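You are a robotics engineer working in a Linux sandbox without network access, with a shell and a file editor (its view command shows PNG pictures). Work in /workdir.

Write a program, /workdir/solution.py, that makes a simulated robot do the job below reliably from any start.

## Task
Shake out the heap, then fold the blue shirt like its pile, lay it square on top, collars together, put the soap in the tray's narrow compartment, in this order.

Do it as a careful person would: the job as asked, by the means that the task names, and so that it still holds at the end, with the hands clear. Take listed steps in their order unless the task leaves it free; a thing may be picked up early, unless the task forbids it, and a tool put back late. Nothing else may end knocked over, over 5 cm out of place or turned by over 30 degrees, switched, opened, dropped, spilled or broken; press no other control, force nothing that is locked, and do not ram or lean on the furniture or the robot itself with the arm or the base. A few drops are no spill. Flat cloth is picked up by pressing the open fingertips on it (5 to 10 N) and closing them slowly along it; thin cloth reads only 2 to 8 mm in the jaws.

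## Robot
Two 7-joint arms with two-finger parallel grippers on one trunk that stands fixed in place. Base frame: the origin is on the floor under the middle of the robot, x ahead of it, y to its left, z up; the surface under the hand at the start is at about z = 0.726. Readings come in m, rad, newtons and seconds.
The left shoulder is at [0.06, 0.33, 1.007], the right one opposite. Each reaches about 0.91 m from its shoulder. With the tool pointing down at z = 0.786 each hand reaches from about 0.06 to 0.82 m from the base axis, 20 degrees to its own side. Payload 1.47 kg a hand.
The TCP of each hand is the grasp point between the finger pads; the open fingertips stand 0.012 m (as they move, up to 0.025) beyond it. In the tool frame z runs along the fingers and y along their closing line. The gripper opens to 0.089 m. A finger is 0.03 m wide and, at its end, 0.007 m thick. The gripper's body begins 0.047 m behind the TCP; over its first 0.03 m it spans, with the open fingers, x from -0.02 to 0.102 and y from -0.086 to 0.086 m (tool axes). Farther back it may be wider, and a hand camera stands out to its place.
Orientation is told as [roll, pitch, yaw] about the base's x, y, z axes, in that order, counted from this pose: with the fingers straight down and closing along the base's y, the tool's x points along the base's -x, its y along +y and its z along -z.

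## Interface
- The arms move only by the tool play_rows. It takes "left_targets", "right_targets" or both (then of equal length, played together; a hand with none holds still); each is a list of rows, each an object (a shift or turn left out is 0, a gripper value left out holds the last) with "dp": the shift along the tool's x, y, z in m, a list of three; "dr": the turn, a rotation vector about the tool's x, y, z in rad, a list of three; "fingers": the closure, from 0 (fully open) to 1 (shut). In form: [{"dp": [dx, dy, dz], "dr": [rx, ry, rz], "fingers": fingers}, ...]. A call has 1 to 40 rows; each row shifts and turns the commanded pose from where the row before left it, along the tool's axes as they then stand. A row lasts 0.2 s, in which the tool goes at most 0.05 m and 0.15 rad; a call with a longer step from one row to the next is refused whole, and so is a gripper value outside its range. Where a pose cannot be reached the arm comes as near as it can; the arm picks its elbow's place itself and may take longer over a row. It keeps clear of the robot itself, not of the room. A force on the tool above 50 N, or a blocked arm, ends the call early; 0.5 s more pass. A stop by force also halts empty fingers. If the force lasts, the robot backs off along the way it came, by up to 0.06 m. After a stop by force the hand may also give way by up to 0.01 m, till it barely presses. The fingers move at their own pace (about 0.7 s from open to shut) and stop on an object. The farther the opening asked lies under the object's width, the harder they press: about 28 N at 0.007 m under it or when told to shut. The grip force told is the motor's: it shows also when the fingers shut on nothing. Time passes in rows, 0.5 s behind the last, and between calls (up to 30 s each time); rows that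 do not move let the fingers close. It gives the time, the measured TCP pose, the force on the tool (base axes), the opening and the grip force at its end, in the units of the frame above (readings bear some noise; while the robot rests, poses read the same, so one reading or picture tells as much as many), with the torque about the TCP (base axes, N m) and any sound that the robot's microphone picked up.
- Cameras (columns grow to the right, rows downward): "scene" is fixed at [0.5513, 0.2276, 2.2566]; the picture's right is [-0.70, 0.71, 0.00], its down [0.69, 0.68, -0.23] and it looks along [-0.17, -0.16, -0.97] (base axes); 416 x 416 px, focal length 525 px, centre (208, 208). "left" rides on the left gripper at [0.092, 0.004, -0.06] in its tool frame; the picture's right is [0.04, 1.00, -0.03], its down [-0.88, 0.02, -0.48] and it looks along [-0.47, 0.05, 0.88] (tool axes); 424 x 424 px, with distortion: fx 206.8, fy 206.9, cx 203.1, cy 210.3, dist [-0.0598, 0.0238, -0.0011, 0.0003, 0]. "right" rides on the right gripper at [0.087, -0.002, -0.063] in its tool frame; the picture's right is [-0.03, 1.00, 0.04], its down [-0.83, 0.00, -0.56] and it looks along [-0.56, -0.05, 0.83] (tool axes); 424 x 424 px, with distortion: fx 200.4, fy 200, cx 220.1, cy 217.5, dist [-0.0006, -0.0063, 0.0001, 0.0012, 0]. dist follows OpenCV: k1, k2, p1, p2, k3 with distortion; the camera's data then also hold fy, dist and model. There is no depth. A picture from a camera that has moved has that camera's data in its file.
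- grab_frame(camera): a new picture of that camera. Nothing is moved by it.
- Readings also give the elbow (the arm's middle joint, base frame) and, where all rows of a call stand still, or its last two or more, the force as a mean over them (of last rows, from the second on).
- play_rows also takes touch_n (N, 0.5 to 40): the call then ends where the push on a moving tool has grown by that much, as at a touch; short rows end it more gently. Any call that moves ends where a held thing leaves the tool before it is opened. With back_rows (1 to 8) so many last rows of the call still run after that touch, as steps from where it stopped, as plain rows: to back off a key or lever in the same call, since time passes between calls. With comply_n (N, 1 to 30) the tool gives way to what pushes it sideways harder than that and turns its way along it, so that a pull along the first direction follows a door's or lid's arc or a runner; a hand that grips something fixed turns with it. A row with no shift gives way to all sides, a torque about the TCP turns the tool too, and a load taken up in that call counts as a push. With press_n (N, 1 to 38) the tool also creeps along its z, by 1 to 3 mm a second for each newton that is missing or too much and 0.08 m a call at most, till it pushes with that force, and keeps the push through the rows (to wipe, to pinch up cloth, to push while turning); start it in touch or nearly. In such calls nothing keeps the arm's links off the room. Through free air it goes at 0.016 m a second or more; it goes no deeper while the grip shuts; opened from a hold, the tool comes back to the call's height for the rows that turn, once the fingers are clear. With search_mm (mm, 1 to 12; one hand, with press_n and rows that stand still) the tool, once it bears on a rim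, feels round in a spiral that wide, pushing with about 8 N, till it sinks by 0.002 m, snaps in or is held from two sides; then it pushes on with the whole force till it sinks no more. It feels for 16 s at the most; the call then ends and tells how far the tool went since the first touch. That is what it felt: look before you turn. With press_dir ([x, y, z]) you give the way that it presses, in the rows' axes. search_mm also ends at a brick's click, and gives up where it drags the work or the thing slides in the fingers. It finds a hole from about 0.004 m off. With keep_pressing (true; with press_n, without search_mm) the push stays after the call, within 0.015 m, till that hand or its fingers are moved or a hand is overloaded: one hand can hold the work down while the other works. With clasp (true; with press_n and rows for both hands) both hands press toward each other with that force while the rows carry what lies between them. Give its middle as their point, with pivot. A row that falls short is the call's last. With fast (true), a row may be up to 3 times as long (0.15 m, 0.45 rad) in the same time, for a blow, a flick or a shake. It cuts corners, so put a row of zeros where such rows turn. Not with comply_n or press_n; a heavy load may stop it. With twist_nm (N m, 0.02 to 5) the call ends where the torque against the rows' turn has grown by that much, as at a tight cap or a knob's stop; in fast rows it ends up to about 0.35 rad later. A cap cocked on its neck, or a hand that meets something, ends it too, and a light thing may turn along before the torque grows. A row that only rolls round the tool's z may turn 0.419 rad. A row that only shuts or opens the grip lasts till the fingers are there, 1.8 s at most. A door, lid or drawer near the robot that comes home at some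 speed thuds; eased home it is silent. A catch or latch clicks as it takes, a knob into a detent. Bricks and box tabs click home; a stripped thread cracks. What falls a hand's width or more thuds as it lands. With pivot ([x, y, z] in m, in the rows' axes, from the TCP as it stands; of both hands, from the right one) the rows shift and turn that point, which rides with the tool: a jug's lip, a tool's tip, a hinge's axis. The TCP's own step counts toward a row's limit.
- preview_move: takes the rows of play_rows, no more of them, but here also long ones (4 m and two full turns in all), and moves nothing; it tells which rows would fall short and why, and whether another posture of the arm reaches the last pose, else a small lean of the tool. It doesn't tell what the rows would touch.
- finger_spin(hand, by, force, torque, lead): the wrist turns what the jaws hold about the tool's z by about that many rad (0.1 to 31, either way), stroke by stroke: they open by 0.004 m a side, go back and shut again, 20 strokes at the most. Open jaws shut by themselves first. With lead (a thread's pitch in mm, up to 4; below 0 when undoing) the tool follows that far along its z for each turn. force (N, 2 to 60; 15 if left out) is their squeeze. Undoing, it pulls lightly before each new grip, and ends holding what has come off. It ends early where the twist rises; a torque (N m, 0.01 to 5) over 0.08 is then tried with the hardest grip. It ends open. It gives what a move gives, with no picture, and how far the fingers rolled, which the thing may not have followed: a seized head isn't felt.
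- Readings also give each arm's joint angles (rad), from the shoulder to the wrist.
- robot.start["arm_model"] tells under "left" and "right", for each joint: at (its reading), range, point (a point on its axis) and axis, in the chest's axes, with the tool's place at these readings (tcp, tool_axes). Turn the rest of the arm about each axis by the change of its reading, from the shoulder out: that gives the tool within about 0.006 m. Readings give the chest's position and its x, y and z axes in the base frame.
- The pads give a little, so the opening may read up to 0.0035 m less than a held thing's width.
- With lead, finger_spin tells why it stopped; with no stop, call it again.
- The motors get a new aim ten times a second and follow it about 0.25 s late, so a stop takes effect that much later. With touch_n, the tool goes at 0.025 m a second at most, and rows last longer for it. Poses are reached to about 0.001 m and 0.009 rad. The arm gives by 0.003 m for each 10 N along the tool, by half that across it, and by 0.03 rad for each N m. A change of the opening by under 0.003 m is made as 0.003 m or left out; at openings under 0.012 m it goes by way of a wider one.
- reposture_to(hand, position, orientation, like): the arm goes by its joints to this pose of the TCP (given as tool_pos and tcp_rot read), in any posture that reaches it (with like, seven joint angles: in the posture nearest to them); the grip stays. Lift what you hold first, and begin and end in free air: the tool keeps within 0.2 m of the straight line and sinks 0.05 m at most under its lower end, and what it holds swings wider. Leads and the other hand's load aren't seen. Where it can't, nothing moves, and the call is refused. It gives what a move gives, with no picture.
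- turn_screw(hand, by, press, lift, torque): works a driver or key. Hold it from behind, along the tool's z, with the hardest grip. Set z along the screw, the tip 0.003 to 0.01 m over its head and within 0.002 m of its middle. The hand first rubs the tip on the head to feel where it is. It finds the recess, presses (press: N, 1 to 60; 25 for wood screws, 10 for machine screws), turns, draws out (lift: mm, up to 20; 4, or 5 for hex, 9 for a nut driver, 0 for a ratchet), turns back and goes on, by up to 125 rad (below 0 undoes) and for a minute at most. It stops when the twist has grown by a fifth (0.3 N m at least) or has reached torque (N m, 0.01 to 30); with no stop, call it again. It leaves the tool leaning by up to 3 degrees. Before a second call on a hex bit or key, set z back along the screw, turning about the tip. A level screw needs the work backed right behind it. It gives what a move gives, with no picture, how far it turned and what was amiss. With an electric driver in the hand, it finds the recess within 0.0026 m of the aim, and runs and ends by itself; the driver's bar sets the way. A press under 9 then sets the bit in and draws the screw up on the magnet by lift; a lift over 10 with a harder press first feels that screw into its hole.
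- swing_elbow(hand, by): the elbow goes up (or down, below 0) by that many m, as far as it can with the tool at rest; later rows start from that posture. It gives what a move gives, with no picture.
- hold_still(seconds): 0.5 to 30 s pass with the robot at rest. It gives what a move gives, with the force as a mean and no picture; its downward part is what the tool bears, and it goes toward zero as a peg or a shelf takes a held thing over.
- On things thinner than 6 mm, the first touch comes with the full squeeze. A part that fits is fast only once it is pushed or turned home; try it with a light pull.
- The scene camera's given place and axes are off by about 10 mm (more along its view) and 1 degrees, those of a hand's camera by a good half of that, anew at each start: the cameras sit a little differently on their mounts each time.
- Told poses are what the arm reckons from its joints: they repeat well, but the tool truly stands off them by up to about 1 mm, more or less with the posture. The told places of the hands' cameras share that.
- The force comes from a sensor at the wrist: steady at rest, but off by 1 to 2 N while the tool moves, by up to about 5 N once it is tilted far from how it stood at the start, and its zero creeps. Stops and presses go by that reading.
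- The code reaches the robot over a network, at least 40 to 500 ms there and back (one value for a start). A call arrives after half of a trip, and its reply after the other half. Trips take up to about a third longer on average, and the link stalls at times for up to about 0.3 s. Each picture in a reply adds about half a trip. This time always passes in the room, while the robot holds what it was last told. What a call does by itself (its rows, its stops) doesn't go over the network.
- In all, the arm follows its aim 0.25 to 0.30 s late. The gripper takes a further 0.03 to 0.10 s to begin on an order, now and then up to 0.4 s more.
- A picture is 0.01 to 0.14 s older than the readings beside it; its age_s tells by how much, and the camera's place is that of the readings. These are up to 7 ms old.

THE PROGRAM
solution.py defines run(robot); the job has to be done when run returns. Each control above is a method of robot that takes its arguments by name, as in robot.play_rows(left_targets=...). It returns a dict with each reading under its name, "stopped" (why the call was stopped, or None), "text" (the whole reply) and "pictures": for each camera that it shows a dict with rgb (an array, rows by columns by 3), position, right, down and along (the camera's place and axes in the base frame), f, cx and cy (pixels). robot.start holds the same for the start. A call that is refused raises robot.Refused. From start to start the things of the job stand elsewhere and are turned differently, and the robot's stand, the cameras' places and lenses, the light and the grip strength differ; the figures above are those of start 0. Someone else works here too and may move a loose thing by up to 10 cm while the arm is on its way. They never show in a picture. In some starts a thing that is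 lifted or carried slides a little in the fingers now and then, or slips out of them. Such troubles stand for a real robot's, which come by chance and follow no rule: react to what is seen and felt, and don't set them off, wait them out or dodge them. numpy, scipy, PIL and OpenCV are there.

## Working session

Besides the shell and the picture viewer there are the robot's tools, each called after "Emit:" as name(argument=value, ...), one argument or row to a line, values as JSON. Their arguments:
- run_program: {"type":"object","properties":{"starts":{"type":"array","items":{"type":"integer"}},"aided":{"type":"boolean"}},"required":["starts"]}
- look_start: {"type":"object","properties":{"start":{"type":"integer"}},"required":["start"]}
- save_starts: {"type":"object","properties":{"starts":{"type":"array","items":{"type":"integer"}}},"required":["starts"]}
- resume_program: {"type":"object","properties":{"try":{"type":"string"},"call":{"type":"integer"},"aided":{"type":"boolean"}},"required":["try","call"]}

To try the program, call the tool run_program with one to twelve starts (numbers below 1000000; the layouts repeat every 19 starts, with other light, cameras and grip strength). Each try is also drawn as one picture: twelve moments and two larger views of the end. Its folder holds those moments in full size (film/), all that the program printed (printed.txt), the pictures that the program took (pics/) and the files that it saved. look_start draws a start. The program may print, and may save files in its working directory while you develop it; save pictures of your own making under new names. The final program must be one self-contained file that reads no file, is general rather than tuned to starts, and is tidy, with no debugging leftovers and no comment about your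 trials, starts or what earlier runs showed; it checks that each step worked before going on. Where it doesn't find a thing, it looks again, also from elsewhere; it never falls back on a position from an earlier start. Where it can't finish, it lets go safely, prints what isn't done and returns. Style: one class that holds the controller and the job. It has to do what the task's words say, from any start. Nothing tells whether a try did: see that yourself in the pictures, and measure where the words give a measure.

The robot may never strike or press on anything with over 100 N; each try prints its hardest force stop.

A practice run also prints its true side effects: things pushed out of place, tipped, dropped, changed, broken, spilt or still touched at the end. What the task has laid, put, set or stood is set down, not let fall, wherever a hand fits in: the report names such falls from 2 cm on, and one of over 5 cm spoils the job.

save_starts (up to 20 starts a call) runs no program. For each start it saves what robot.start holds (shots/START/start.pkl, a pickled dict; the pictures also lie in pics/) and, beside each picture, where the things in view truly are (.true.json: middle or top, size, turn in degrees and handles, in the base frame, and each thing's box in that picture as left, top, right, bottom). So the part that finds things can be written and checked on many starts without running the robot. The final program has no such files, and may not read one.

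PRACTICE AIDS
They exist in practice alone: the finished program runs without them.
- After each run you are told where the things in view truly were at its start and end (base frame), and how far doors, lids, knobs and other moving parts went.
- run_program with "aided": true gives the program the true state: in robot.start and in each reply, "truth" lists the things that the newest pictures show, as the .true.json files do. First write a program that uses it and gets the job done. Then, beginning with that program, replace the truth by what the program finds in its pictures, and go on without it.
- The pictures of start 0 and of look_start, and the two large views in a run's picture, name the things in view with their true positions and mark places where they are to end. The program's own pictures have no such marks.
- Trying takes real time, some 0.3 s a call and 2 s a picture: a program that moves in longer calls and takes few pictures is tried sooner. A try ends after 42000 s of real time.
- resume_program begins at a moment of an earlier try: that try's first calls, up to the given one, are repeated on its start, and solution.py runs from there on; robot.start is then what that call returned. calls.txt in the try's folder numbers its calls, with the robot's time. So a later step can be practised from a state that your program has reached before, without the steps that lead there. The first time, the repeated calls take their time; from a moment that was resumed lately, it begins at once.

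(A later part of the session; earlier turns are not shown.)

```bash
cd /workdir; cat src/g_shirt.py src/h_job.py src/z_dev.py
```

```text
    # ---------------------------------------------------------------- handling cloth

    def pinch(self, grips, yaw=None, gap=0.045, floor=0.0):
        """Press the open fingertips on the cloth at each hand's place, shut them and lift a little."""
        at = lambda height: {h: self.level_grip(h, [*place, floor + height], self.outward(h, place) if yaw is None else yaw, gap=gap)
                             for h, place in grips.items()}
        self.go(at(0.14), {**at(0.02), "speed": 0.35}, {**at(0.0), "speed": 0.1}, speed=0.7)
        for _ in range(8):
            push = {h: self.force(h)[2] for h in grips}
            if all(3 < force < 14 for force in push.values()):
                break
            self.move({h: self.shifted(h, [0, 0, -0.004 if force < 1.2 else 0.0002 * force - 0.003]) for h, force in push.items()})
        shut = lambda lift, gap, rows: {**{h: self.shifted(h, [0, 0, lift], gap=gap) for h in grips}, "rows": rows}
        self.carry(shut(-0.001, gap / 2, 1), shut(0.0, 0, 4), shut(0.03, 0, 1), hands=grips)

    def carry(self, *legs, hands=HANDS, **options):
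        self.go(*legs, **options)
        if not all(self.holds(h) for h in hands):
            raise Trouble("the shirt is not in the jaws")

    def bar(self, middle, height, span, angle=np.pi / 2, yaw=0.0, lean=0.0, **more):
        """A leg that has the hands this far apart, the left one towards the heading angle from their middle."""
        return {**{h: dict(at=[*(middle + SIDE[h] * span / 2 * unit(angle)), height], yaw=yaw, lean=[lean, 0]) for h in HANDS}, **more}

    def tension(self):
        line = self.place("left") - self.place("right")
        return (self.force("right") - self.force("left")) @ line / norm(line) / 2

    def release(self, *hands):
        hands = hands or HANDS
        self.move({**{h: dict(gap=0.045) for h in hands}, "rows": 2}, {**{h: self.shifted(h, [0, 0, 0.14]) for h in hands}, "speed": 0.3})
        self.rest(*hands)

    def let_go(self):
        """Set down whatever the hands hold on the free part of the bench, and bring them to rest."""
        laden = [h for h in HANDS if self.state[h + "_finger_force"] > 5 and self.state[h + "_gripper_width"] > 0.0008 and self.place(h)[2] > 0.08]
        if laden:
            over = lambda height: {h: dict(at=[0.22, 0.08 + SIDE[h] * 0.12, height], yaw=0.0) for h in laden}
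            self.move(over(max(self.place(h)[2] for h in laden)), over(0.05), speed=0.3)
            self.move(over(0.006), touch_n=4)
        self.move({h: dict(gap=min(self.state[h + "_gripper_width"] + 0.03, JAWS)) for h in HANDS})
        self.move({h: self.shifted(h, [0, 0, max(0.2 - self.place(h)[2], 0)]) for h in HANDS}, speed=0.3)
        self.rest()

    def shake(self, hands):
        """Legs that shake what the hands hold."""
        strokes = [[0.04, 0, -0.11], [0, 0, 0], [-0.04, 0, -0.11], [0, 0, 0]]
        self.carry(*[{h: self.shifted(h, stroke) for h in hands} for stroke in strokes], hands=hands, speed=0.7)

    def trail(self, hand):
        """Hoist the shirt in one hand, shake it, trail its lowest end on the bench, and pinch that with the other hand."""
        other, side = OTHER[hand], SIDE[hand]
        top = np.array([0.24, 0.11 - 0.11 * side, 0.82])
        end = top + [0, 0.46 * side, -0.46]
        self.carry({hand: self.shifted(hand, [0, 0, 0.2])}, {hand: dict(at=top, yaw=self.outward(hand, top))}, hands=[hand])
        self.shake([hand])
        self.carry({hand: dict(at=end, yaw=self.outward(hand, end))}, hands=[hand], speed=0.35)
        cloth = self.find_cloth(self.look_at(other, top[:2], 0.55)) & (side * (self.cells[..., 1] - top[1]) < 0.28)
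        if not cloth.any():
            raise Trouble("the shirt's end is not found")
        points = self.cells[cloth]
        self.pinch({other: self.hold_near(cloth, points[norm(points - end[:2]).argmax()])}, floor=0.003)

    def lane_middle(self, span):
        """Where the middle between the hands goes so that the shirt lands between tray and wall."""
        return min(corners(self.tray)[:, 1].max() + span / 2 + 0.11, WALL_SIDE - span / 2)

    def hang(self, span, step, height):
        """Lift the shirt in both hands, draw them apart till it is taut, and shake it. Gives their distance."""
        held = lambda span: self.bar([0.25, self.lane_middle(span)], height, span)
        self.carry({h: self.shifted(h, 0.03 * (self.place(OTHER[h]) - self.place(h)) + [0, 0, 0.17]) for h in HANDS}, held(span))
        slack = min(self.tension(), 1.0)
        while self.tension() < slack + 0.9 and span < 0.78:
            span += step
            self.carry(held(span))
        if self.tension() > slack + 2.5:
            span -= min((self.tension() - slack - 1.2) / 130, step)
            self.carry(held(span))
        self.shake(HANDS)
        return span

    def lay_towards(self, span, drop):
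        """Lay the hanging shirt out from the back of the bench to its near edge."""
        v = self.lane_middle(span)
        far = min(0.03 + drop, *(self.farthest(h, v + SIDE[h] * span / 2, drop + 0.03) for h in HANDS))
        path = [(far, drop + 0.03, 0.3), (far, drop - 0.03, 0.15), (0.23, 0.2, 0.35), (0.03, 0.022, 0.25)]
        self.carry(*[self.bar([u, v], height, span, speed=speed) for u, height, speed in path])
        self.release()

    def spread_shirt(self):
        """Shake the shirt out and lay it down, again and again, till it lies flat across the bench, front up."""
        for _ in range(14):
            try:
                cloth = self.find_cloth(self.picture("left"))
                pose, crease, misfit = self.match_cut(cloth)
                self.seen(cloth, pose, crease, misfit)
                if misfit < 0.45 and abs(np.cos(pose[2])) < 0.2 and pose[0] > crease + 0.19:
                    return cloth, pose
                grips, span, cost = self.best_grips(cloth, pose, crease) if misfit < 0.55 else (None, None, None)
                if grips:
                    self.pinch(grips, floor=0.001)
                    self.lay_towards(self.hang(span - 0.02, 0.03, 0.67), 0.58)
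                else:
                    self.pinch({"left": self.loose_end(cloth, "left")}, floor=0.006)
                    self.trail("left")
                    self.lay_towards(self.hang(0.48, 0.06, 0.65), 0.52)
            except Trouble as trouble:
                print(trouble)
                self.let_go()
        raise Trouble("the shirt does not come to lie flat")

    # ---------------------------------------------------------------- the job

    def persist(self, step, tries=3):
        for left in range(tries)[::-1]:
            try:
                return step()
            except Trouble:
                self.let_go()
                if not left:
                    raise


import time, pickle, traceback, sys
np.set_printoptions(precision=3, suppress=True, linewidth=200)
def px(p): return np.round((np.array([.8,.7])-np.asarray(p)[...,:2])[...,::-1]/.002).astype(np.int32)
class Dev(ShirtJob):
    def __init__(s, robot):
        s.n = 0; s.truth = {}; s.hist = []; s.f = open('log.txt', 'w'); s.note(robot.start); s.last = None
        super().__init__(robot)
    def note(s, r):
        for t in r.get('truth') or []:
            n = t['name']
            if n != 'folded blue shirt' or n not in s.truth or t['centre'][2] > s.truth[n]['centre'][2] - .005: s.truth[n] = t
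    def log(s, *a): print(*a, file=s.f, flush=True)
    def keys(s):
        sh = s.truth['blue shirt']; return s.to_bench(sh['own_corners'] + [sh['neck']])
    def memory(s):
        return {k: ('box', *v) if isinstance(v, Box) else v.copy() if hasattr(v, 'copy') else v for k, v in s.__dict__.items() if k not in ('robot','state','cells','f','hist','truth','last','chance','n')}
    def call(s, name, **k):
        who = [f.name for f in traceback.extract_stack() if f.name not in ('call','move','go','carry','<lambda>','<listcomp>','picture','persist')][-2:]
        t = time.time()
        try: r = super().call(name, **k)
        except Exception as e: s.log('REFUSED', who, str(e)[:200]); raise
        s.n += 1; s.note(r); s.hist.append((name, k, dict(r), s.memory()))
        if name == 'grab_frame':
            s.log(f"[{s.n}] pic {k['camera']} {who[0]}/{who[1]}", *((*np.round(s.keys()*100).astype(int).tolist(), s.truth['blue shirt']['lies_open']) if 'blue shirt' in s.truth else ()))
        else:
            s.log(f"[{s.n}] {who[0]}/{who[1]} {time.time()-t:.0f}s t={r.get('t')} {(r.get('stopped') or '')[10:90]}",
              *[f"{h[0]}:{s.place(h)} w={s.state[h+'_gripper_width']*1000:.1f} F={s.force(h).round(1)}" for h in HANDS if h+'_targets' in k or k.get('hand')==h],
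              *[l.replace('out of reach, approached as far as the arm can','OOR') for l in r['text'].split('\n') if 'reach' in l or 'sound' in l or 'heard' in l or 'meet' in l])
        return r
    def picture(s, camera):
        s.last = super().picture(camera); return s.last
    def let_go(s):
        s.log('LET GO', sys.exc_info()[1]); super().let_go()
    def show(s, cloth=None, lines=(), pts=(), height=0.005, text=''):
        v = s.top_view(s.last, height)[0][..., ::-1].copy()
        if cloth is not None: cv2.drawContours(v, cv2.findContours(cloth.astype(np.uint8), 0, 1)[0], -1, (0,255,0), 1)
        for l in lines: cv2.polylines(v, [px(l)], True, (0,255,255), 1)
        for p in pts: cv2.circle(v, px(p).tolist(), 4, (0,0,255), -1)
        if 'blue shirt' in s.truth:
            for n, p in zip(['H1','H2','S1','S2','N'], s.keys()): cv2.circle(v, px(p).tolist(), 2, (0,255,255), -1); cv2.putText(v, n, px(p).tolist(), 0, .45, (0,255,255))
        cv2.putText(v, text, (200, 75), 0, .6, (0,255,255)); cv2.imwrite(f'v{s.n:03d}.png', v[50:440, 30:660])
    def seen(s, cloth, pose, crease, misfit):
        o = turned(resampled(CUT, .01), pose[2])+pose[:2]; o[:, 0] = crease+abs(o[:, 0]-crease); s.log('FIT', pose, '%.3f %.2f' % (crease, misfit)); s.show(cloth, [o], text='%.2f' % misfit)
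for _n in ('find_tray', 'find_pile', 'find_soap', 'find_basket', 'best_grips'):
    def _w(s, *a, _n=_n, **k):
        r = getattr(super(Dev, s), _n)(*a, **k); s.log('  ', _n, str(r).replace('array', '').replace('np.float64', '')); return r
    setattr(Dev, _n, _w)
def run(robot):
    c = Dev(robot)
    try: experiment(c)
    except Exception: c.log(traceback.format_exc())
    pickle.dump(c.hist, open('hist.pkl', 'wb'))
```

```bash
cd /workdir; cat sim/cloth.py; cat sim/lab.py; cat sim/gen.py; cat sim/t6.py
```

```text
"""two-ply shirt, small-step PBD, bench frame (u, v, h)"""
import os; os.environ.setdefault('OPENBLAS_NUM_THREADS', '1')
import numpy as np, cv2
from scipy.spatial import Delaunay, cKDTree
from jit import jit, alloc
cv2.setNumThreads(1)
def mesh(d=.0241):
    def line(a, b): a, b = np.array(a), np.array(b); n = max(1, round(np.linalg.norm(b-a)/d)); return list(a+(b-a)*np.arange(n)[:, None]/n)
    H, A, CL, CU, HN = (.241, 0), (.241, .392), (.292, .380), (.368, .503), (.073, .668)
    P, T, ply, idx = [], [], [], {}
    for side in (0, 1):
        neck = [HN, (.064, .642), (.048, .618), (.026, .603), (0, .598)] if side == 0 else [HN, (.049, .657), (.025, .651), (0, .649)]
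        parts = [(line((0, 0), H), 0), (line(H, A), 1), (line(A, CL), 1), (line(CL, CU), 0), (line(CU, HN), 1), (neck, 0)]
        B = np.array(sum([p for p, s in parts], [])); seam = sum([[s or (i == 0 and k > 0) for i in range(len(p))] for k, (p, s) in enumerate(parts)], [])
        full = np.r_[B, B[-2:0:-1]*[-1, 1]].astype(np.float32)
        G = [(x, y) for x in np.arange(0, .4, .241/round(.241/d)) for y in np.arange(0, .7, .392/round(.392/d)) if cv2.pointPolygonTest(full, (x, y), True) > .5*d]
        Q = np.r_[B, G]; seam += [0]*len(G); jit_ = np.random.RandomState(side).randn(*Q.shape)*1e-6
        tri = [t for t in Delaunay(Q+jit_).simplices if cv2.pointPolygonTest(full, tuple(Q[t].mean(0)), True) > 1e-3 and Q[t, 0].max() > 1e-3]
        for m in (1, -1):
            ids = []
            for q, s in zip(Q*[m, 1], seam):
                k = (round(q[0], 4)+0., round(q[1], 4), 2 if s else side)
                if k not in idx: idx[k] = len(P); P.append(q); ply.append(k[2])
                ids.append(idx[k])
            T += [np.array(ids)[t][::m*(1-2*side)] for t in tri if not (side and all(seam[i] for i in t))]
    P, T, ply = np.array(P), np.array(T), np.array(ply)
    def split(i):
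        if len(i) <= 8: return list(i)
        Z = np.c_[P[i], (ply[i] == 1)*9]; i = i[np.argsort(Z[:, np.ptp(Z, axis=0).argmax()]+1e-3*Z.sum(1), kind='stable')]; n = (len(i)+15)//16*8
        return split(i[:n])+split(i[n:])
    o = np.array(split(np.arange(len(P)))); return P[o], np.argsort(o)[T], ply[o]
UV, TRI, PLY = mesh(float(os.environ.get('MESH', .0241))); N = len(UV); NT = len(TRI)
ed = {}
for t in TRI:
    for i in range(3): ed.setdefault(tuple(sorted((t[i], t[i-1]))), []).append(t[i-2])
rs = np.random.RandomState(0); EDG = np.array(list(ed))[rs.permutation(len(ed))]; NE = len(EDG)
BND = np.array([[*e, *o] for e, o in ed.items() if len(o) == 2 and not (PLY[e[0]] == 2 and PLY[e[1]] == 2)]); BND = BND[rs.permutation(len(BND))]; NB = len(BND)
def A(a, dt=np.float32): a = np.asarray(a); b = alloc(a.shape, dt); b[:] = a; return b
X, XP, V, W, NRM, PINV, DX = [alloc((N+8, 4)) for _ in range(7)]
E = A(EDG, np.int32); EP = alloc((NE, 4)); B = A(BND, np.int32); BW = alloc((NB, 8)); T = A(np.c_[TRI, TRI[:, 0]], np.int32)
MC = 200000; CI = alloc((MC, 8), np.int32); CW = alloc((MC, 8)); CN = alloc((MC, 4)); NC = alloc(8, np.int32); ACT = alloc(MC, np.int32)
PAR = alloc(32); DT, TH, MUT, MUC, DAMP, AIR, HOR = range(7)
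# every vertex owns up to 3 edges and 2 triangles
from scipy.sparse import csr_matrix; from scipy.sparse.csgraph import maximum_bipartite_matching
def own(prims, k):
    r = np.repeat(np.arange(len(prims)), prims.shape[1]*k); c = (prims[:, :, None]*k+np.arange(k)).ravel()
    m = maximum_bipartite_matching(csr_matrix((np.ones(len(r)), (r, c)), shape=(len(prims), N*k)), 'column'); m = np.where(m < 0, prims[:, 0], m//k)
    o = np.argsort(m, kind='stable'); return o, A(np.searchsorted(m[o], np.arange(N+9)), np.int32)
o, ES = own(EDG, 3); E2 = A(EDG[o], np.int32); o, TS = own(TRI, 2); T2 = A(T[o], np.int32)
NG = (N+7)//8
VL, VH, KL, KH = [alloc((N+8, 4)) for _ in range(4)]; KL[:] = 9; KH[:] = -9
EL, EH = alloc((NE, 4)), alloc((NE, 4)); TL, TU = alloc((NT, 4)), alloc((NT, 4)); GL, GH = alloc((NG, 4)), alloc((NG, 4))
BOX = alloc((8, 4, 4)); CAP = alloc((8, 4, 4)); UP = (0., 0., 1., 0.); FLAT = (1., 1., 0., 0.)
def vt():
    p = X[a]; q = X[b]; e0 = X[c]-q; e1 = X[d]-q; r = p-q
    d00 = dot(e0, e0); d01 = dot(e0, e1); d11 = dot(e1, e1); r0 = dot(r, e0); r1 = dot(r, e1); den = rcp(d00*d11-d01*d01+1e-14)
    s = (d11*r0-d01*r1)*den; t = (d00*r1-d01*r0)*den
    if s+t > 1:
        q = e1-e0; t = sat(dot(r-e0, q)*rcp(dot(q, q)+1e-12)); s = 1-t
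    elif s < 0: t = sat(r1*rcp(d11+1e-12)); s = 0.
    elif t < 0: s = sat(r0*rcp(d00+1e-12)); t = 0.
    n = r-s*e0-t*e1; w0 = 1.; w1 = s+t-1; w2 = -s; w3 = -t
def ee():
    p = X[a]; q = X[c]; e0 = X[b]-p; e1 = X[d]-q; r = p-q
    d00 = dot(e0, e0); d01 = dot(e0, e1); d11 = dot(e1, e1); r0 = dot(r, e0); r1 = dot(r, e1)
    s = sat((d01*r1-r0*d11)*rcp(d00*d11-d01*d01+1e-14)); t = sat((d01*s+r1)*rcp(d11+1e-12)); s = sat((d01*t-r0)*rcp(d00+1e-12))
    n = r+s*e0-t*e1; w0 = 1-s; w1 = s; w2 = t-1; w3 = -t
def keep():
    p = V[a]*w0+V[b]*w1+V[c]*w2+V[d]*w3; q = PAR[TH]+.0006+PAR[HOR]*sqrt(dot(p, p))
    if dot(n, n) < q*q and k < MC:
        CI[k, 0] = a; CI[k, 1] = b; CI[k, 2] = c; CI[k, 3] = d; CI[k, 4] = kind; CN[k] = n; k += 1
def broad():
    m = X[0]*0
    for i in range(N): m += V[i]
    m = m*(1./N)
    for i in range(N):
        p = X[i]; q = p+(V[i]-m)*PAR[HOR]; r = PAR[TH]*.5+.0003; VL[i] = min(p, q)-r; VH[i] = max(p, q)+r
    for i in range(N):
        p = VL[i]; q = VH[i]
        for j in range(ES[i], ES[i+1]):
            a = E2[j, 0]; b = E2[j, 1]; r = min(VL[a], VL[b]); EL[j] = r; p = min(p, r); r = max(VH[a], VH[b]); EH[j] = r; q = max(q, r)
        for j in range(TS[i], TS[i+1]):
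            a = T2[j, 0]; b = T2[j, 1]; c = T2[j, 2]; r = min(min(VL[a], VL[b]), VL[c]); TL[j] = r; p = min(p, r); r = max(max(VH[a], VH[b]), VH[c]); TU[j] = r; q = max(q, r)
        KL[i] = p; KH[i] = q
    for g in range(NG):
        p = KL[g*8]; q = KH[g*8]
        for i in range(g*8, g*8+8): p = min(p, KL[i]); q = max(q, KH[i])
        GL[g] = p; GH[g] = q
    k = 0
    for g in range(NG):
        for h in range(g, NG):
            if anyneg(min(GH[g]-GL[h], GH[h]-GL[g])): continue
            for i in range(g*8, g*8+8):
                p = KL[i]; q = KH[i]
                if anyneg(min(q-GL[h], GH[h]-p)): continue
                for j in range(h*8, h*8+8):
                    if j > i and not anyneg(min(q-KL[j], KH[j]-p)) and k < MC: ACT[k] = i; ACT[k+1] = j; k += 2
    ACT[k] = -1
def narrow():
    k = 0
    for g in range(MC):
        i = ACT[g*2]; j = ACT[g*2+1]
        if i < 0: break
        kind = 0
        for h in range(2):
            a = i; i = j; j = a
            for f in range(TS[i], TS[i+1]):
                if anyneg(min(VH[a]-TL[f], TU[f]-VL[a])): continue
                b = T2[f, 0]; c = T2[f, 1]; d = T2[f, 2]
                if a == b or a == c or a == d: continue
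                vt(); keep()
        kind = 1
        for e in range(ES[i], ES[i+1]):
            lo = EL[e]; hi = EH[e]
            if anyneg(min(hi-KL[j], KH[j]-lo)): continue
            a = E2[e, 0]; b = E2[e, 1]
            for f in range(ES[j], ES[j+1]):
                if anyneg(min(hi-EL[f], EH[f]-lo)): continue
                c = E2[f, 0]; d = E2[f, 1]
                if a == c or a == d or b == c or b == d: continue
                ee()
                if w0*w1*w2*w3 > 1e-5: keep()
    NC[0] = k
def refresh():
    j = 0
    for k in range(NC[0]):
        a = CI[k, 0]; b = CI[k, 1]; c = CI[k, 2]; d = CI[k, 3]
        if CI[k, 4] == 0: vt()
        else: ee()
        n = n*rsqrt(dot(n, n)+1e-14)
        if dot(n, CN[k]) < 0: n = -n
        CN[k] = n; CW[k, 0] = w0; CW[k, 1] = w1; CW[k, 2] = w2; CW[k, 3] = w3
        q = w0*w0*W[a]+w1*w1*W[b]+w2*w2*W[c]+w3*w3*W[d]; CW[k, 4] = rcp(max(q, .25))
        if q > .01: ACT[j] = k; j += 1
    NC[1] = j
    for i in range(N): NRM[i] = 0.
    for f in range(NT):
        a = T[f, 0]; b = T[f, 1]; c = T[f, 2]; p = X[a]; n = cross(X[b]-p, X[c]-p); NRM[a] += n; NRM[b] += n; NRM[c] += n
    for i in range(N): n = NRM[i]; NRM[i] = n*rsqrt(dot(n, n)+1e-14)
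def step():
    dt = PAR[DT]
    for i in range(N):
        v = V[i]; n = NRM[i]; s = dot(v, n); w0 = W[i]
        v = (v-(v*PAR[DAMP]+UP*9.81+n*(s*abs(s)*PAR[AIR]))*dt)*w0+PINV[i]*(1-w0); p = X[i]; XP[i] = p; X[i] = p+v*dt
    for k in range(NB):
        a = B[k, 0]; b = B[k, 1]; c = B[k, 2]; d = B[k, 3]; w0 = BW[k, 0]; w1 = BW[k, 1]; w2 = BW[k, 2]; w3 = BW[k, 3]
        xa = X[a]; xb = X[b]; xc = X[c]; xd = X[d]; n = (xa*w0+xb*w1+(xc*w2+xd*w3))*BW[k, 4]
        X[a] = xa-n*(w0*W[a]); X[b] = xb-n*(w1*W[b]); X[c] = xc-n*(w2*W[c]); X[d] = xd-n*(w3*W[d])
    for k in range(NE):
        a = E[k, 0]; b = E[k, 1]; xa = X[a]; xb = X[b]; n = xb-xa; s = dot(n, n); t = rsqrt(s+1e-12); n = n*t; s = s*t-EP[k, 0]
        n = n*(max(s*EP[k, 1], s*EP[k, 2])+dot(V[b]-V[a], n)*EP[k, 3]); X[a] = xa+n*W[a]; X[b] = xb-n*W[b]
    for j in range(NC[1]):
        k = ACT[j]; a = CI[k, 0]; b = CI[k, 1]; c = CI[k, 2]; d = CI[k, 3]; w0 = CW[k, 0]; w1 = CW[k, 1]; w2 = CW[k, 2]; w3 = CW[k, 3]
        xa = X[a]; xb = X[b]; xc = X[c]; xd = X[d]; n = CN[k]; p = xa*w0+xb*w1+(xc*w2+xd*w3); s = PAR[TH]-dot(p, n)
        if s > 0:
            p = p-(XP[a]*w0+XP[b]*w1+(XP[c]*w2+XP[d]*w3)); t = dot(p, n); s = max(min(s, s*.12-t*.7), 0.); p = p-n*t
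            n = (n*s-p*min(PAR[MUC]*s*rsqrt(dot(p, p)+1e-20), 1.))*CW[k, 4]
            X[a] = xa+n*(w0*W[a]); X[b] = xb+n*(w1*W[b]); X[c] = xc+n*(w2*W[c]); X[d] = xd+n*(w3*W[d])
    for i in range(N):
        xa = X[i]
        if W[i] > .5:
            for j in range(NC[2]):
                r = xa-BOX[j, 0]; q = BOX[j, 3]
                if lz(r) < lz(q)+PAR[TH]:
                    p = r-BOX[j, 1]*max(min(dot(r, BOX[j, 1]), lx(q)), -lx(q))-BOX[j, 2]*max(min(dot(r, BOX[j, 2]), ly(q)), -ly(q)); p = p*FLAT; t = sqrt(dot(p, p))
                    n = UP+p*rcp(t+.003); n = n*rsqrt(dot(n, n)); s = (lz(q)+PAR[TH]*.5-t-lz(r))*lz(n)
                    if s > 0 and t < .06 and s < .02:
                        p = xa-XP[i]; t = dot(p, n); s = max(min(s, 1e-4-t), 0.); p = p-n*t; xa = xa+n*s-p*min(BOX[j, 3, 3]*s*rsqrt(dot(p, p)+1e-20), 1.)
            xa = xa*(1., 1., 1., 0.); X[i] = xa
        V[i] = (xa-XP[i])/dt
ONE3 = (1., 1., 1., 0.)
import ast, jit as J
_v = J.C.val; J.C.val = lambda s, n: tuple(e.value for e in n.elts) if isinstance(n, ast.Tuple) else _v(s, n)
def steps():
    for it in range(NC[3]): step()
broad_, narrow_, refresh_, steps_ = jit(broad), jit(narrow), jit(refresh), jit(steps)
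# z-buffer seen from above, on the program's map
RU, RV = 460, 730; ZB = alloc(RU*RV); FB = alloc((RU*RV, 4)); ATT = alloc((N+8, 4)); IB = alloc(RU*RV, np.int32)
@jit
def raster():
    for f in range(NT):
        a = T[f, 0]; b = T[f, 1]; c = T[f, 2]; p = DX[a]; e0 = DX[b]-p; e1 = DX[c]-p
        lo = max(min(min(p, DX[b]), DX[c])+.999, 0.); hi = min(max(max(p, DX[b]), DX[c])+1, (460., 730., 0., 0.)); den = 1/(lx(e0)*ly(e1)-ly(e0)*lx(e1)+1e-9)
        i1 = int(lx(hi)); j1 = int(ly(hi))
        for i in range(int(lx(lo)), i1):
            for j in range(int(ly(lo)), j1):
                x = float(i)-lx(p); y = float(j)-ly(p); s = (x*ly(e1)-y*lx(e1))*den; t = (y*lx(e0)-x*ly(e0))*den
                if min(min(s, t), 1-s-t) > -.001:
                    z = lz(p+e0*s+e1*t); k = i*RV+j
                    if z > ZB[k]: ZB[k] = z; FB[k] = ATT[a]*(1-s-t)+ATT[b]*s+ATT[c]*t; IB[k] = f
DEFAULT = dict(dt=.0005, th=.003, mut=.5, muc=.5, damp=.8, air=2., k=100., shear=.2, comp=.02, bend=2e-6, mass=.13)
class Cloth:
    def __init__(s, **par):
        s.set(**par); s.flat()
    def set(s, **par):
        s.p = p = {**DEFAULT, **getattr(s, 'p', {}), **par}; m = p['mass']/N; h2 = p['dt']**2/m
        PAR[:7] = p['dt'], p['th'], p['mut'], p['muc'], p['damp'], p['air'], .008; NC[3] = round(.004/p['dt'])
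        e = UV[EDG[:, 0]]-UV[EDG[:, 1]]; L = np.linalg.norm(e, axis=1); dg = (2*e[:, 0]*e[:, 1]/L**2)**2
        edge = np.array([len(ed[tuple(x)]) == 1 or (PLY[x] == 2).all() for x in EDG])
        s.k = k = p['k']*np.where(edge, 1, p['shear']**dg); s.L = L
        EP[:] = np.c_[L, k*h2, np.minimum(k, p['k']*p['comp'])*h2, .03*p['dt']+0*L]
        for i, b in enumerate(BND):
            w = np.linalg.svd(np.c_[UV[b], np.ones(4)].T)[2][-1]; e = UV[b[1]]-UV[b[0]]; l = np.linalg.norm(e); hs = abs((UV[b[2:]]-UV[b[0]])@[e[1], -e[0]])/l
            w = w/w[2]/hs[0]; kb = p['bend']*l/(hs.sum()/2)*(w@w); BW[i, :4] = w/np.linalg.norm(w); BW[i, 4] = kb*h2/(1+kb*h2)
        s.boxes([])
    def boxes(s, extra):
        bs = [((.37, -.015), 0, (.4, .6), 0, s.p['mut'])]+list(extra); NC[2] = len(bs)
        for j, (c, a, half, top, mu) in enumerate(bs): BOX[j] = [*c, 0, 0], [np.cos(a), np.sin(a), 0, 0], [-np.sin(a), np.cos(a), 0, 0], [*half, top, mu]
    def flat(s, at=(.25, -.2), ang=np.pi/2, up=1):
        ey = np.array([np.cos(ang), np.sin(ang)]); ex = np.array([ey[1], -ey[0]])*up
        X[:N, :2] = at+UV[:, :1]*ex+UV[:, 1:]*ey; X[:N, 2] = s.p['th']*(1.2+up*np.array([.6, -.6, 0])[PLY]); V[:] = 0; W[:] = 1; s.grips = {}; s.t = 0
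    def save(s): return X.copy(), V.copy(), W.copy(), {h: dict(g) for h, g in s.grips.items()}
    def load(s, st): X[:], V[:], W[:] = st[:3]; s.grips = {h: dict(g) for h, g in st[3].items()}
    def run(s, dur, goals={}):
        """goals: hand -> (tip place, 3x3 axes or None), reached linearly"""
        n = max(1, round(dur/.008)); PINV[:] = 0
        for h, g in s.grips.items():
            p, R = goals.get(h, (g['p'], None)); R = g['R'] if R is None else R; g['p'], g['R'] = np.array(p, float), R
            PINV[g['i'], :3] = (p+g['o']@R.T-X[g['i'], :3])/(n*.008)
        for _ in range(n): broad_(); narrow_(); refresh_(); steps_(); refresh_(); steps_()
        s.t += n*.008
    def pinch(s, h, at, R, gap=.04, top_only=False, floor=-1):
        """pin what lies between the jaws"""
        x = X[:N, :3]; at = np.array(at, float); ey = R[:2, 1]/np.linalg.norm(R[:2, 1]); d = x[:, :2]-at[:2]
        e = np.maximum(abs(d@ey)/(gap/2), abs(d@[ey[1], -ey[0]])/.016); i = np.nonzero((e < 1) & (W[:N, 0] > 0) & (x[:, 2] < at[2]+.06) & (x[:, 2] > floor))[0]
        if top_only and len(i):
            k = i[x[i, 2].argmax()]; i = i[(np.linalg.norm(UV[i]-UV[k], axis=1) < .06) & ((PLY[i] == PLY[k]) | (PLY[i] == 2) | (PLY[k] == 2) | (top_only == 2))]
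        if not len(i): return False
        o = x[i]-at; a = o[:, :2]@ey; o[:, :2] -= .2*a[:, None]*ey
        s.grips[h] = dict(i=i, o=o@R, p=at, R=R); W[i] = 0; return True
    def release(s, h):
        if h in s.grips: W[s.grips.pop(h)['i']] = 1
    def force(s, h):
        if h not in s.grips: return np.zeros(3)
        m = np.zeros(N); m[s.grips[h]['i']] = 1; sg = m[EDG[:, 0]]-m[EDG[:, 1]]; k = sg != 0; d = (X[EDG[k, 1]]-X[EDG[k, 0]])[:, :3]; l = np.linalg.norm(d, axis=1)
        return (sg[k]*s.k[k]*np.maximum(l-s.L[k], 0)/l)@d
    def crossings(s):
        x = X[:N, :3].astype(float); pr = cKDTree(x[EDG].mean(1)).sparse_distance_matrix(cKDTree(x[TRI].mean(1)), .035, output_type='ndarray'); e, t = EDG[pr['i']], TRI[pr['j']]
        k = ~(e[:, :, None] == t[:, None]).any((1, 2)); e, t = e[k], t[k]; M = np.stack([x[e[:, 0]]-x[e[:, 1]], x[t[:, 1]]-x[t[:, 0]], x[t[:, 2]]-x[t[:, 0]]], -1)+1e-9*np.eye(3)
        w = np.linalg.solve(M, (x[e[:, 0]]-x[t[:, 0]])[..., None])[..., 0]; return int(((w > 0).all(1) & (w[:, 0] < 1) & (w[:, 1]+w[:, 2] < 1)).sum())
    def view(s, att=None, eye=None):
        x = X[:N, :3].copy()
        if eye is not None: x[:, :2] = eye[:2]+(x[:, :2]-eye[:2])*((eye[2]-.003)/np.maximum(eye[2]-x[:, 2:], .05))
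        DX[:N, :3] = np.c_[(.8-x[:, 0])/.002, (.7-x[:, 1])/.002, x[:, 2]]; ATT[:N] = np.c_[UV, PLY == 0, PLY == 1] if att is None else att; ZB[:] = -1; raster()
        return ZB.reshape(RU, RV).copy(), FB.reshape(RU, RV, 4).copy()
    def image(s, label='', eye=None):
        z, a = s.view(eye=eye); m = z > -1; front = a[..., 2] > a[..., 3]; im = np.zeros((RU, RV, 3))+[150, 160, 175]; z0 = np.zeros_like(z)
        for j in range(1, NC[2]):
            q = BOX[j, 0, :2]+np.array([[1, 1], [1, -1], [-1, -1], [-1, 1]])*BOX[j, 3, :2]@BOX[j, 1:3, :2]; q = np.int32(([.8, .7]-q)[:, ::-1]/.002)
            cv2.fillPoly(im, [q], (60, 130, 220)); cv2.fillPoly(z0, [q], float(BOX[j, 3, 2]))
        im[m] = [190, 125, 105]; im[m & front] = [200, 150, 105]; im[m & (np.hypot(a[..., 0], (a[..., 1]-.668)*np.where(front, 1, 2.2)) < .098)] = [120, 60, 60]
        im[m & (a[..., 1] < .012)] = [90, 90, 200]; im[m & (abs(a[..., 0]) > .243)] *= [.8, 1.15, 1]
        z = np.where(m, np.maximum(z, 0), z0); g = np.gradient(cv2.GaussianBlur(z, (0, 0), 1), .002); im *= np.clip(1+.35*(g[0]*.5+g[1])+40*np.minimum(z-cv2.GaussianBlur(z, (0, 0), 3), 0), .4, 1.4)[..., None]
        im = np.clip(im, 0, 255).astype(np.uint8); im[0::50, 0::50] = 0; im[1::50, 0::50] = 0; im = im[70:440, 50:600].copy(); cv2.putText(im, f'{label} x{s.crossings()}', (3, 16), 0, .6, (0, 0, 0), 1); return im
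    def side(s, axis=0, label=''):
        keep = X.copy(); X[:, 0], X[:, 1], X[:, 2] = keep[:, 2]-.04, keep[:, axis]-.15*(axis == 0), (.7-keep[:, 1-axis]); n = NC[2]; NC[2] = 1; im = s.image(label); X[:] = keep; NC[2] = n; return im
def sheet(ims, cols=4, width=1900, path='/workdir/dbg/t.png'):
    ims = list(ims)
    while len(ims) % cols: ims.append(ims[0]*0)
    im = np.vstack([np.hstack(ims[i:i+cols]) for i in range(0, len(ims), cols)]); k = min(1, width/im.shape[1]); cv2.imwrite(path, cv2.resize(im, None, fx=k, fy=k, interpolation=cv2.INTER_AREA))
from cloth import *
import time, pickle
np.set_printoptions(precision=3, suppress=True, linewidth=200)
HANDS = ('left', 'right'); SIDE = dict(left=1, right=-1)
def Rz(y): return np.array([[np.cos(y), np.sin(y), 0], [np.sin(y), -np.cos(y), 0], [0, 0, -1.]])
class Lab(Cloth):
    def grab(s, g, gap=.045, top=()):
        ok = [s.pinch(h, [*p, .002], Rz(y), gap, h in top) for h, (p, y) in g.items()]; s.run(.25); return all(ok)
    def go(s, *legs, speed=.5, rest=.5):
        hs = list(s.grips); path = [np.array([s.grips[h]['p'] for h in hs])]
        for leg in legs:
            a = path[-1]; b = np.array([leg.get(h, a[i]) for i, h in enumerate(hs)], float)
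            n = 5*max(leg.get('rows', 1), int(np.ceil(np.linalg.norm(b-a, axis=1).max()/(.198*leg.get('speed', speed)))))
            path += list(a+(b-a)*(np.arange(1, n+1)/n)[:, None, None])
        p = q = path[0]
        for t in path+[path[-1]]*round(rest/.04):
            q = q+.4*(t-q); p = p+.4*(q-p); s.run(.04, {h: (p[i], None) for i, h in enumerate(hs)})
    def drop(s):
        for h in HANDS: s.release(h)
        s.run(.4)
    def tension(s): return (s.force('right')-s.force('left'))[1]/2
    def at(s, x, y): d = np.linalg.norm(UV-[x, y], axis=1); i = np.argsort(d)[:10]; return np.linalg.lstsq(np.c_[UV[i]-[x, y], np.ones(10)], X[i, :3], rcond=None)[0][2]
    def pts(s): z = s.view()[0]; return [.8, .7]-np.argwhere(z > -1)*.002
    def edge(s, axis, at): p = s.pts(); p = p[abs(p[:, 1-axis]-at) < .004][:, axis]; return p.min(), p.max()
    def two(s, ul, ur, yl=-np.pi/2, yr=np.pi/2, inset=.028, **k):
        q, p = np.array([ul, s.edge(1, ul)[1]-inset]), np.array([ur, s.edge(1, ur)[0]+inset]); s.grab({'left': (q, yl), 'right': (p, yr)}, **k); return np.linalg.norm(q-p), (q+p)[1]/2
    def hang(s, sp, D, m, lim=.62):
        s.go({h: s.grips[h]['p']+[0, -SIDE[h]*.015, .2] for h in HANDS}, P(.25, sp, D+.05, m), rest=.8)
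        while s.tension() < 1.2 and sp < lim: sp += .025; s.go(P(.25, sp, D+.05, m))
        return sp
    def lay(s, sp, D, m, u):
        far = min(u+D, .5); s.go(P(far, sp, D+.03, m, speed=.3), P(far, sp, D-.03, m, speed=.15), P(u+.2, sp, .2, m), P(u, sp, .015, m, speed=.25), speed=.35)
def P(u, s, z, m=0., **k): return {**{h: [u, m+SIDE[h]*s/2, z] for h in HANDS}, **k}
from multiprocessing import Pool
def under(c, label=''):
    k = X.copy(); X[:, 2] = .09-X[:, 2]; n = NC[2]; NC[2] = 1; im = c.image(label); X[:] = k; NC[2] = n; return im
def section(c, im, xs=(0,), k=1):
    for x, col in zip(xs, [(0, 0, 0), (0, 0, 255)]):
        i = np.nonzero((abs(UV[:, 0]-x) < .012) & (PLY == 1))[0]; i = i[np.argsort(UV[i, 1])]
        cv2.polylines(im, [np.int32(np.c_[(.6-X[i, 1])/.002, 100-k*X[i, 2]/.002])], False, col, 1, cv2.LINE_AA)
    return im
def pile(c, u, vf, mu=.6):
    """tray turned, its left rim at vf"""
    c.boxes([((u, vf-.26), 0, (.155, .25), .016, .4), ((u, vf-.035-.2), 0, (.14, .17), .043, mu)]); return vf-.035-.372
def score(c):
    z = c.view()[0]; m = z > -1; p = c.pts(); lo, hi = p[:, 1].min(), p[:, 1].max(); sides = np.array([c.edge(0, v) for v in np.linspace(lo+.03, hi-.06, 12)])
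    a, b = np.median(sides, 0); inner = cv2.erode(m.astype(np.uint8), np.ones((25, 25))) > 0
    return f'{(b-a)*100:.0f}/{np.ptp(p[:,0])*100:.0f}x{(hi-lo)*100:.0f} r{z[inner].std()*1000:.0f}'
def crop(c, im):
    j = int((.6-c.pts()[:, 1].mean())/.002); j = min(max(j, 135), 415); return im[:290, j-135:j+135].copy()
def shot(c, label, below=False):
    im = crop(c, under(c) if below else section(c, c.image())); im[:20] = 200; cv2.putText(im, f'{label} {score(c)} x{c.crossings()}', (3, 15), 0, .5, (0, 0, 0), 1); return im
def strip(c, m=.2, taper=.02):
    c.boxes([]); c.flat((.2, -.2)); c.run(.2); s, _ = c.two(.335, .335-taper); s = c.hang(s+.02, .5, m)
    T = lambda u, z, d=0, **k: {'left': [u, m+s/2, z], 'right': [u+d, m-s/2, z], **k}
    c.go(T(.40, .53, 2.5*taper), T(.40, .47, 2.5*taper, speed=.15), T(.06, .23, 2.5*taper), T(.2, .22, taper), T(.32, .12), T(.425, .02, -taper, speed=.15), speed=.3); c.drop()
def across(c, v, top=0, inset=.022):
    a, b = c.edge(0, v); c.pinch('left', [a+inset, v, .002], Rz(0), .04, top); c.pinch('right', [b-inset, v, .002], Rz(0), .04, top); c.run(.2)
    return lambda v, z, w=0: {'left': [a+inset-w, v, z], 'right': [b-inset+w, v, z]}
def drag(c, top=0):
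    p = c.pts(); vf = p[:, 1].min(); e = pile(c, np.mean(c.edge(0, vf+.03)), vf-.015); Q = across(c, vf+.025, top)
    c.go(Q(vf+.025, .06), Q(e+.02, .07), Q(e+.02, .05), speed=.15); c.drop()
from lab import *
import sys
def unit(a): return np.array([np.cos(a), np.sin(a)])
def heap(c, r):
    c.boxes([]); c.flat((.3, -.25), up=r.choice([-1, 1])); c.run(.1); i = r.randint(N); c.grab({'left': (X[i, :2], 0)})
    c.go({'left': [.24, .04, .7]}, speed=.7, rest=.8); X[:N, :2] = (X[:N, :2]-[.24, .04])@Rz(r.rand()*7)[:2, :2]*[1, -1]+[.24, .04]; V[:] = 0; g = c.grips['left']; g['o'] = (X[g['i'], :3]-g['p'])@g['R']
    c.go(*[{'left': [*([.24, .04]+r.randn(2)*.04), z]} for z in (.55, .45, .35, .25, .15, .08)], speed=.5, rest=.2); c.drop()
def cycle(c, p, q, yp=0, yq=0, m=.13, H=.7):
    if not c.grab({'left': (p, yp), 'right': (q, yq)}, .04): c.drop(); return None
    d = np.linalg.norm(UV[c.grips['left']['i']][:, None]-UV[c.grips['right']['i']], axis=-1).min(); s = max(d, .1)
    c.go({h: c.grips[h]['p']+[0, 0, .2] for h in HANDS}, P(.25, s, H, m), speed=.6)
    while c.tension() < 1.2 and s < .78: s += .025; c.go(P(.25, s, H, m), rest=.3)
    c.go(P(.25, s, H-.12, m), P(.25, s, H, m), P(.25, s, H-.12, m), P(.25, s, H, m), speed=.7, rest=.2)
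    c.go(P(.54, s, .62, m, speed=.4), P(.54, s, .52, m, speed=.3), P(.2, s, .2, m), P(0, s, .015, m, speed=.25), speed=.35, rest=.3); c.drop(); return s
if __name__ == '__main__':
  os.makedirs('data', exist_ok=True)
  for seed in range(int(sys.argv[1]), 400, 2):
    r = np.random.RandomState(seed); c = Lab(muc=r.uniform(.4, .7), mut=r.uniform(.4, .6), bend=r.uniform(1.5e-6, 4e-6), th=.0035); heap(c, r); rec = [(X.copy(), None, None, c.crossings())]
    for k in range(4):
        pts = c.pts(); pts = pts[pts[:, 0] > -.02]; hull = cv2.approxPolyDP(cv2.convexHull(pts.astype(np.float32)), .02, True)[:, 0]; n = len(hull)
        e = np.roll(hull, -1, 0)-hull; a = np.arctan2(e[:, 1], e[:, 0]); sh = (a-np.roll(a, 1)) % (2*np.pi)
        w = np.linalg.norm(hull[:, None]-hull, axis=-1)**2*sh*sh[:, None]*(np.maximum(hull[:, :1], hull[:, 0]) > .08); i, j = divmod(r.choice(n*n, p=w.ravel()/w.sum()), n); g = []
        for t in sorted([hull[i], hull[j]], key=lambda t: -t[1]): d = t-pts[np.linalg.norm(pts-t, axis=1) < .05].mean(0); y = np.arctan2(d[1], d[0]); g += [t-.028*unit(y)]
        s = cycle(c, *g); rec.append((X.copy(), g, s, c.crossings()))
    pickle.dump(rec, open(f'data/{seed}.pkl', 'wb'))
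from lab import *
def job(a):
    par, seed = a; r = np.random.RandomState(seed); c = Lab(**par); ims = []
    for k in range(3):
        c.boxes([]); c.flat((.28, -.1)); c.run(.2); e = r.randn(4)*.008*(k > 0)
        c.grab({'left': ([.28+.215, .215+e[0]], np.pi/2), 'right': ([.28-.215, .215+e[1]], np.pi/2)}); Q = lambda v, z: {'left': [.5, v, z], 'right': [.06, v, z]}
        c.go(Q(.3, .4), Q(.55, .4), Q(.55, .34), Q(.2, .02), speed=.3); c.drop()
        u = c.at(0, .64)[0]-.13; a, b = c.edge(1, u); b = min(b, c.at(-.13, 0)[1]); c.grab({'left': ([u+e[2], b-.025], np.pi/2), 'right': ([u+e[3], a+.02], np.pi/2)}); s = b-a-.04
        E = pile(c, .25, .1); m = E+.03+s/2; f = .043
        c.go(P(.2, s, .25, .33), P(.2, s, .6, .25), P(.13, s, .58, m), rest=1); c.go(P(.13, s, .47+f, m, speed=.15), P(.48, s, .225+f, m), P(.33, s, .22+f, m), P(.21, s, .12+f, m), P(.135, s, .03+f, m, speed=.15), speed=.3); c.drop(); ims += [shot(c, 'H'), shot(c, '', 1)]
    return ims
r = Pool(2).map(job, list(zip([dict(muc=.8, mut=.4), dict(muc=.6, mut=.5, bend=1e-6), dict(muc=.5, mut=.5, th=.0025, bend=4e-6), dict(muc=.35, mut=.6)], range(4)))); sheet(sum(r, []), 6)
```

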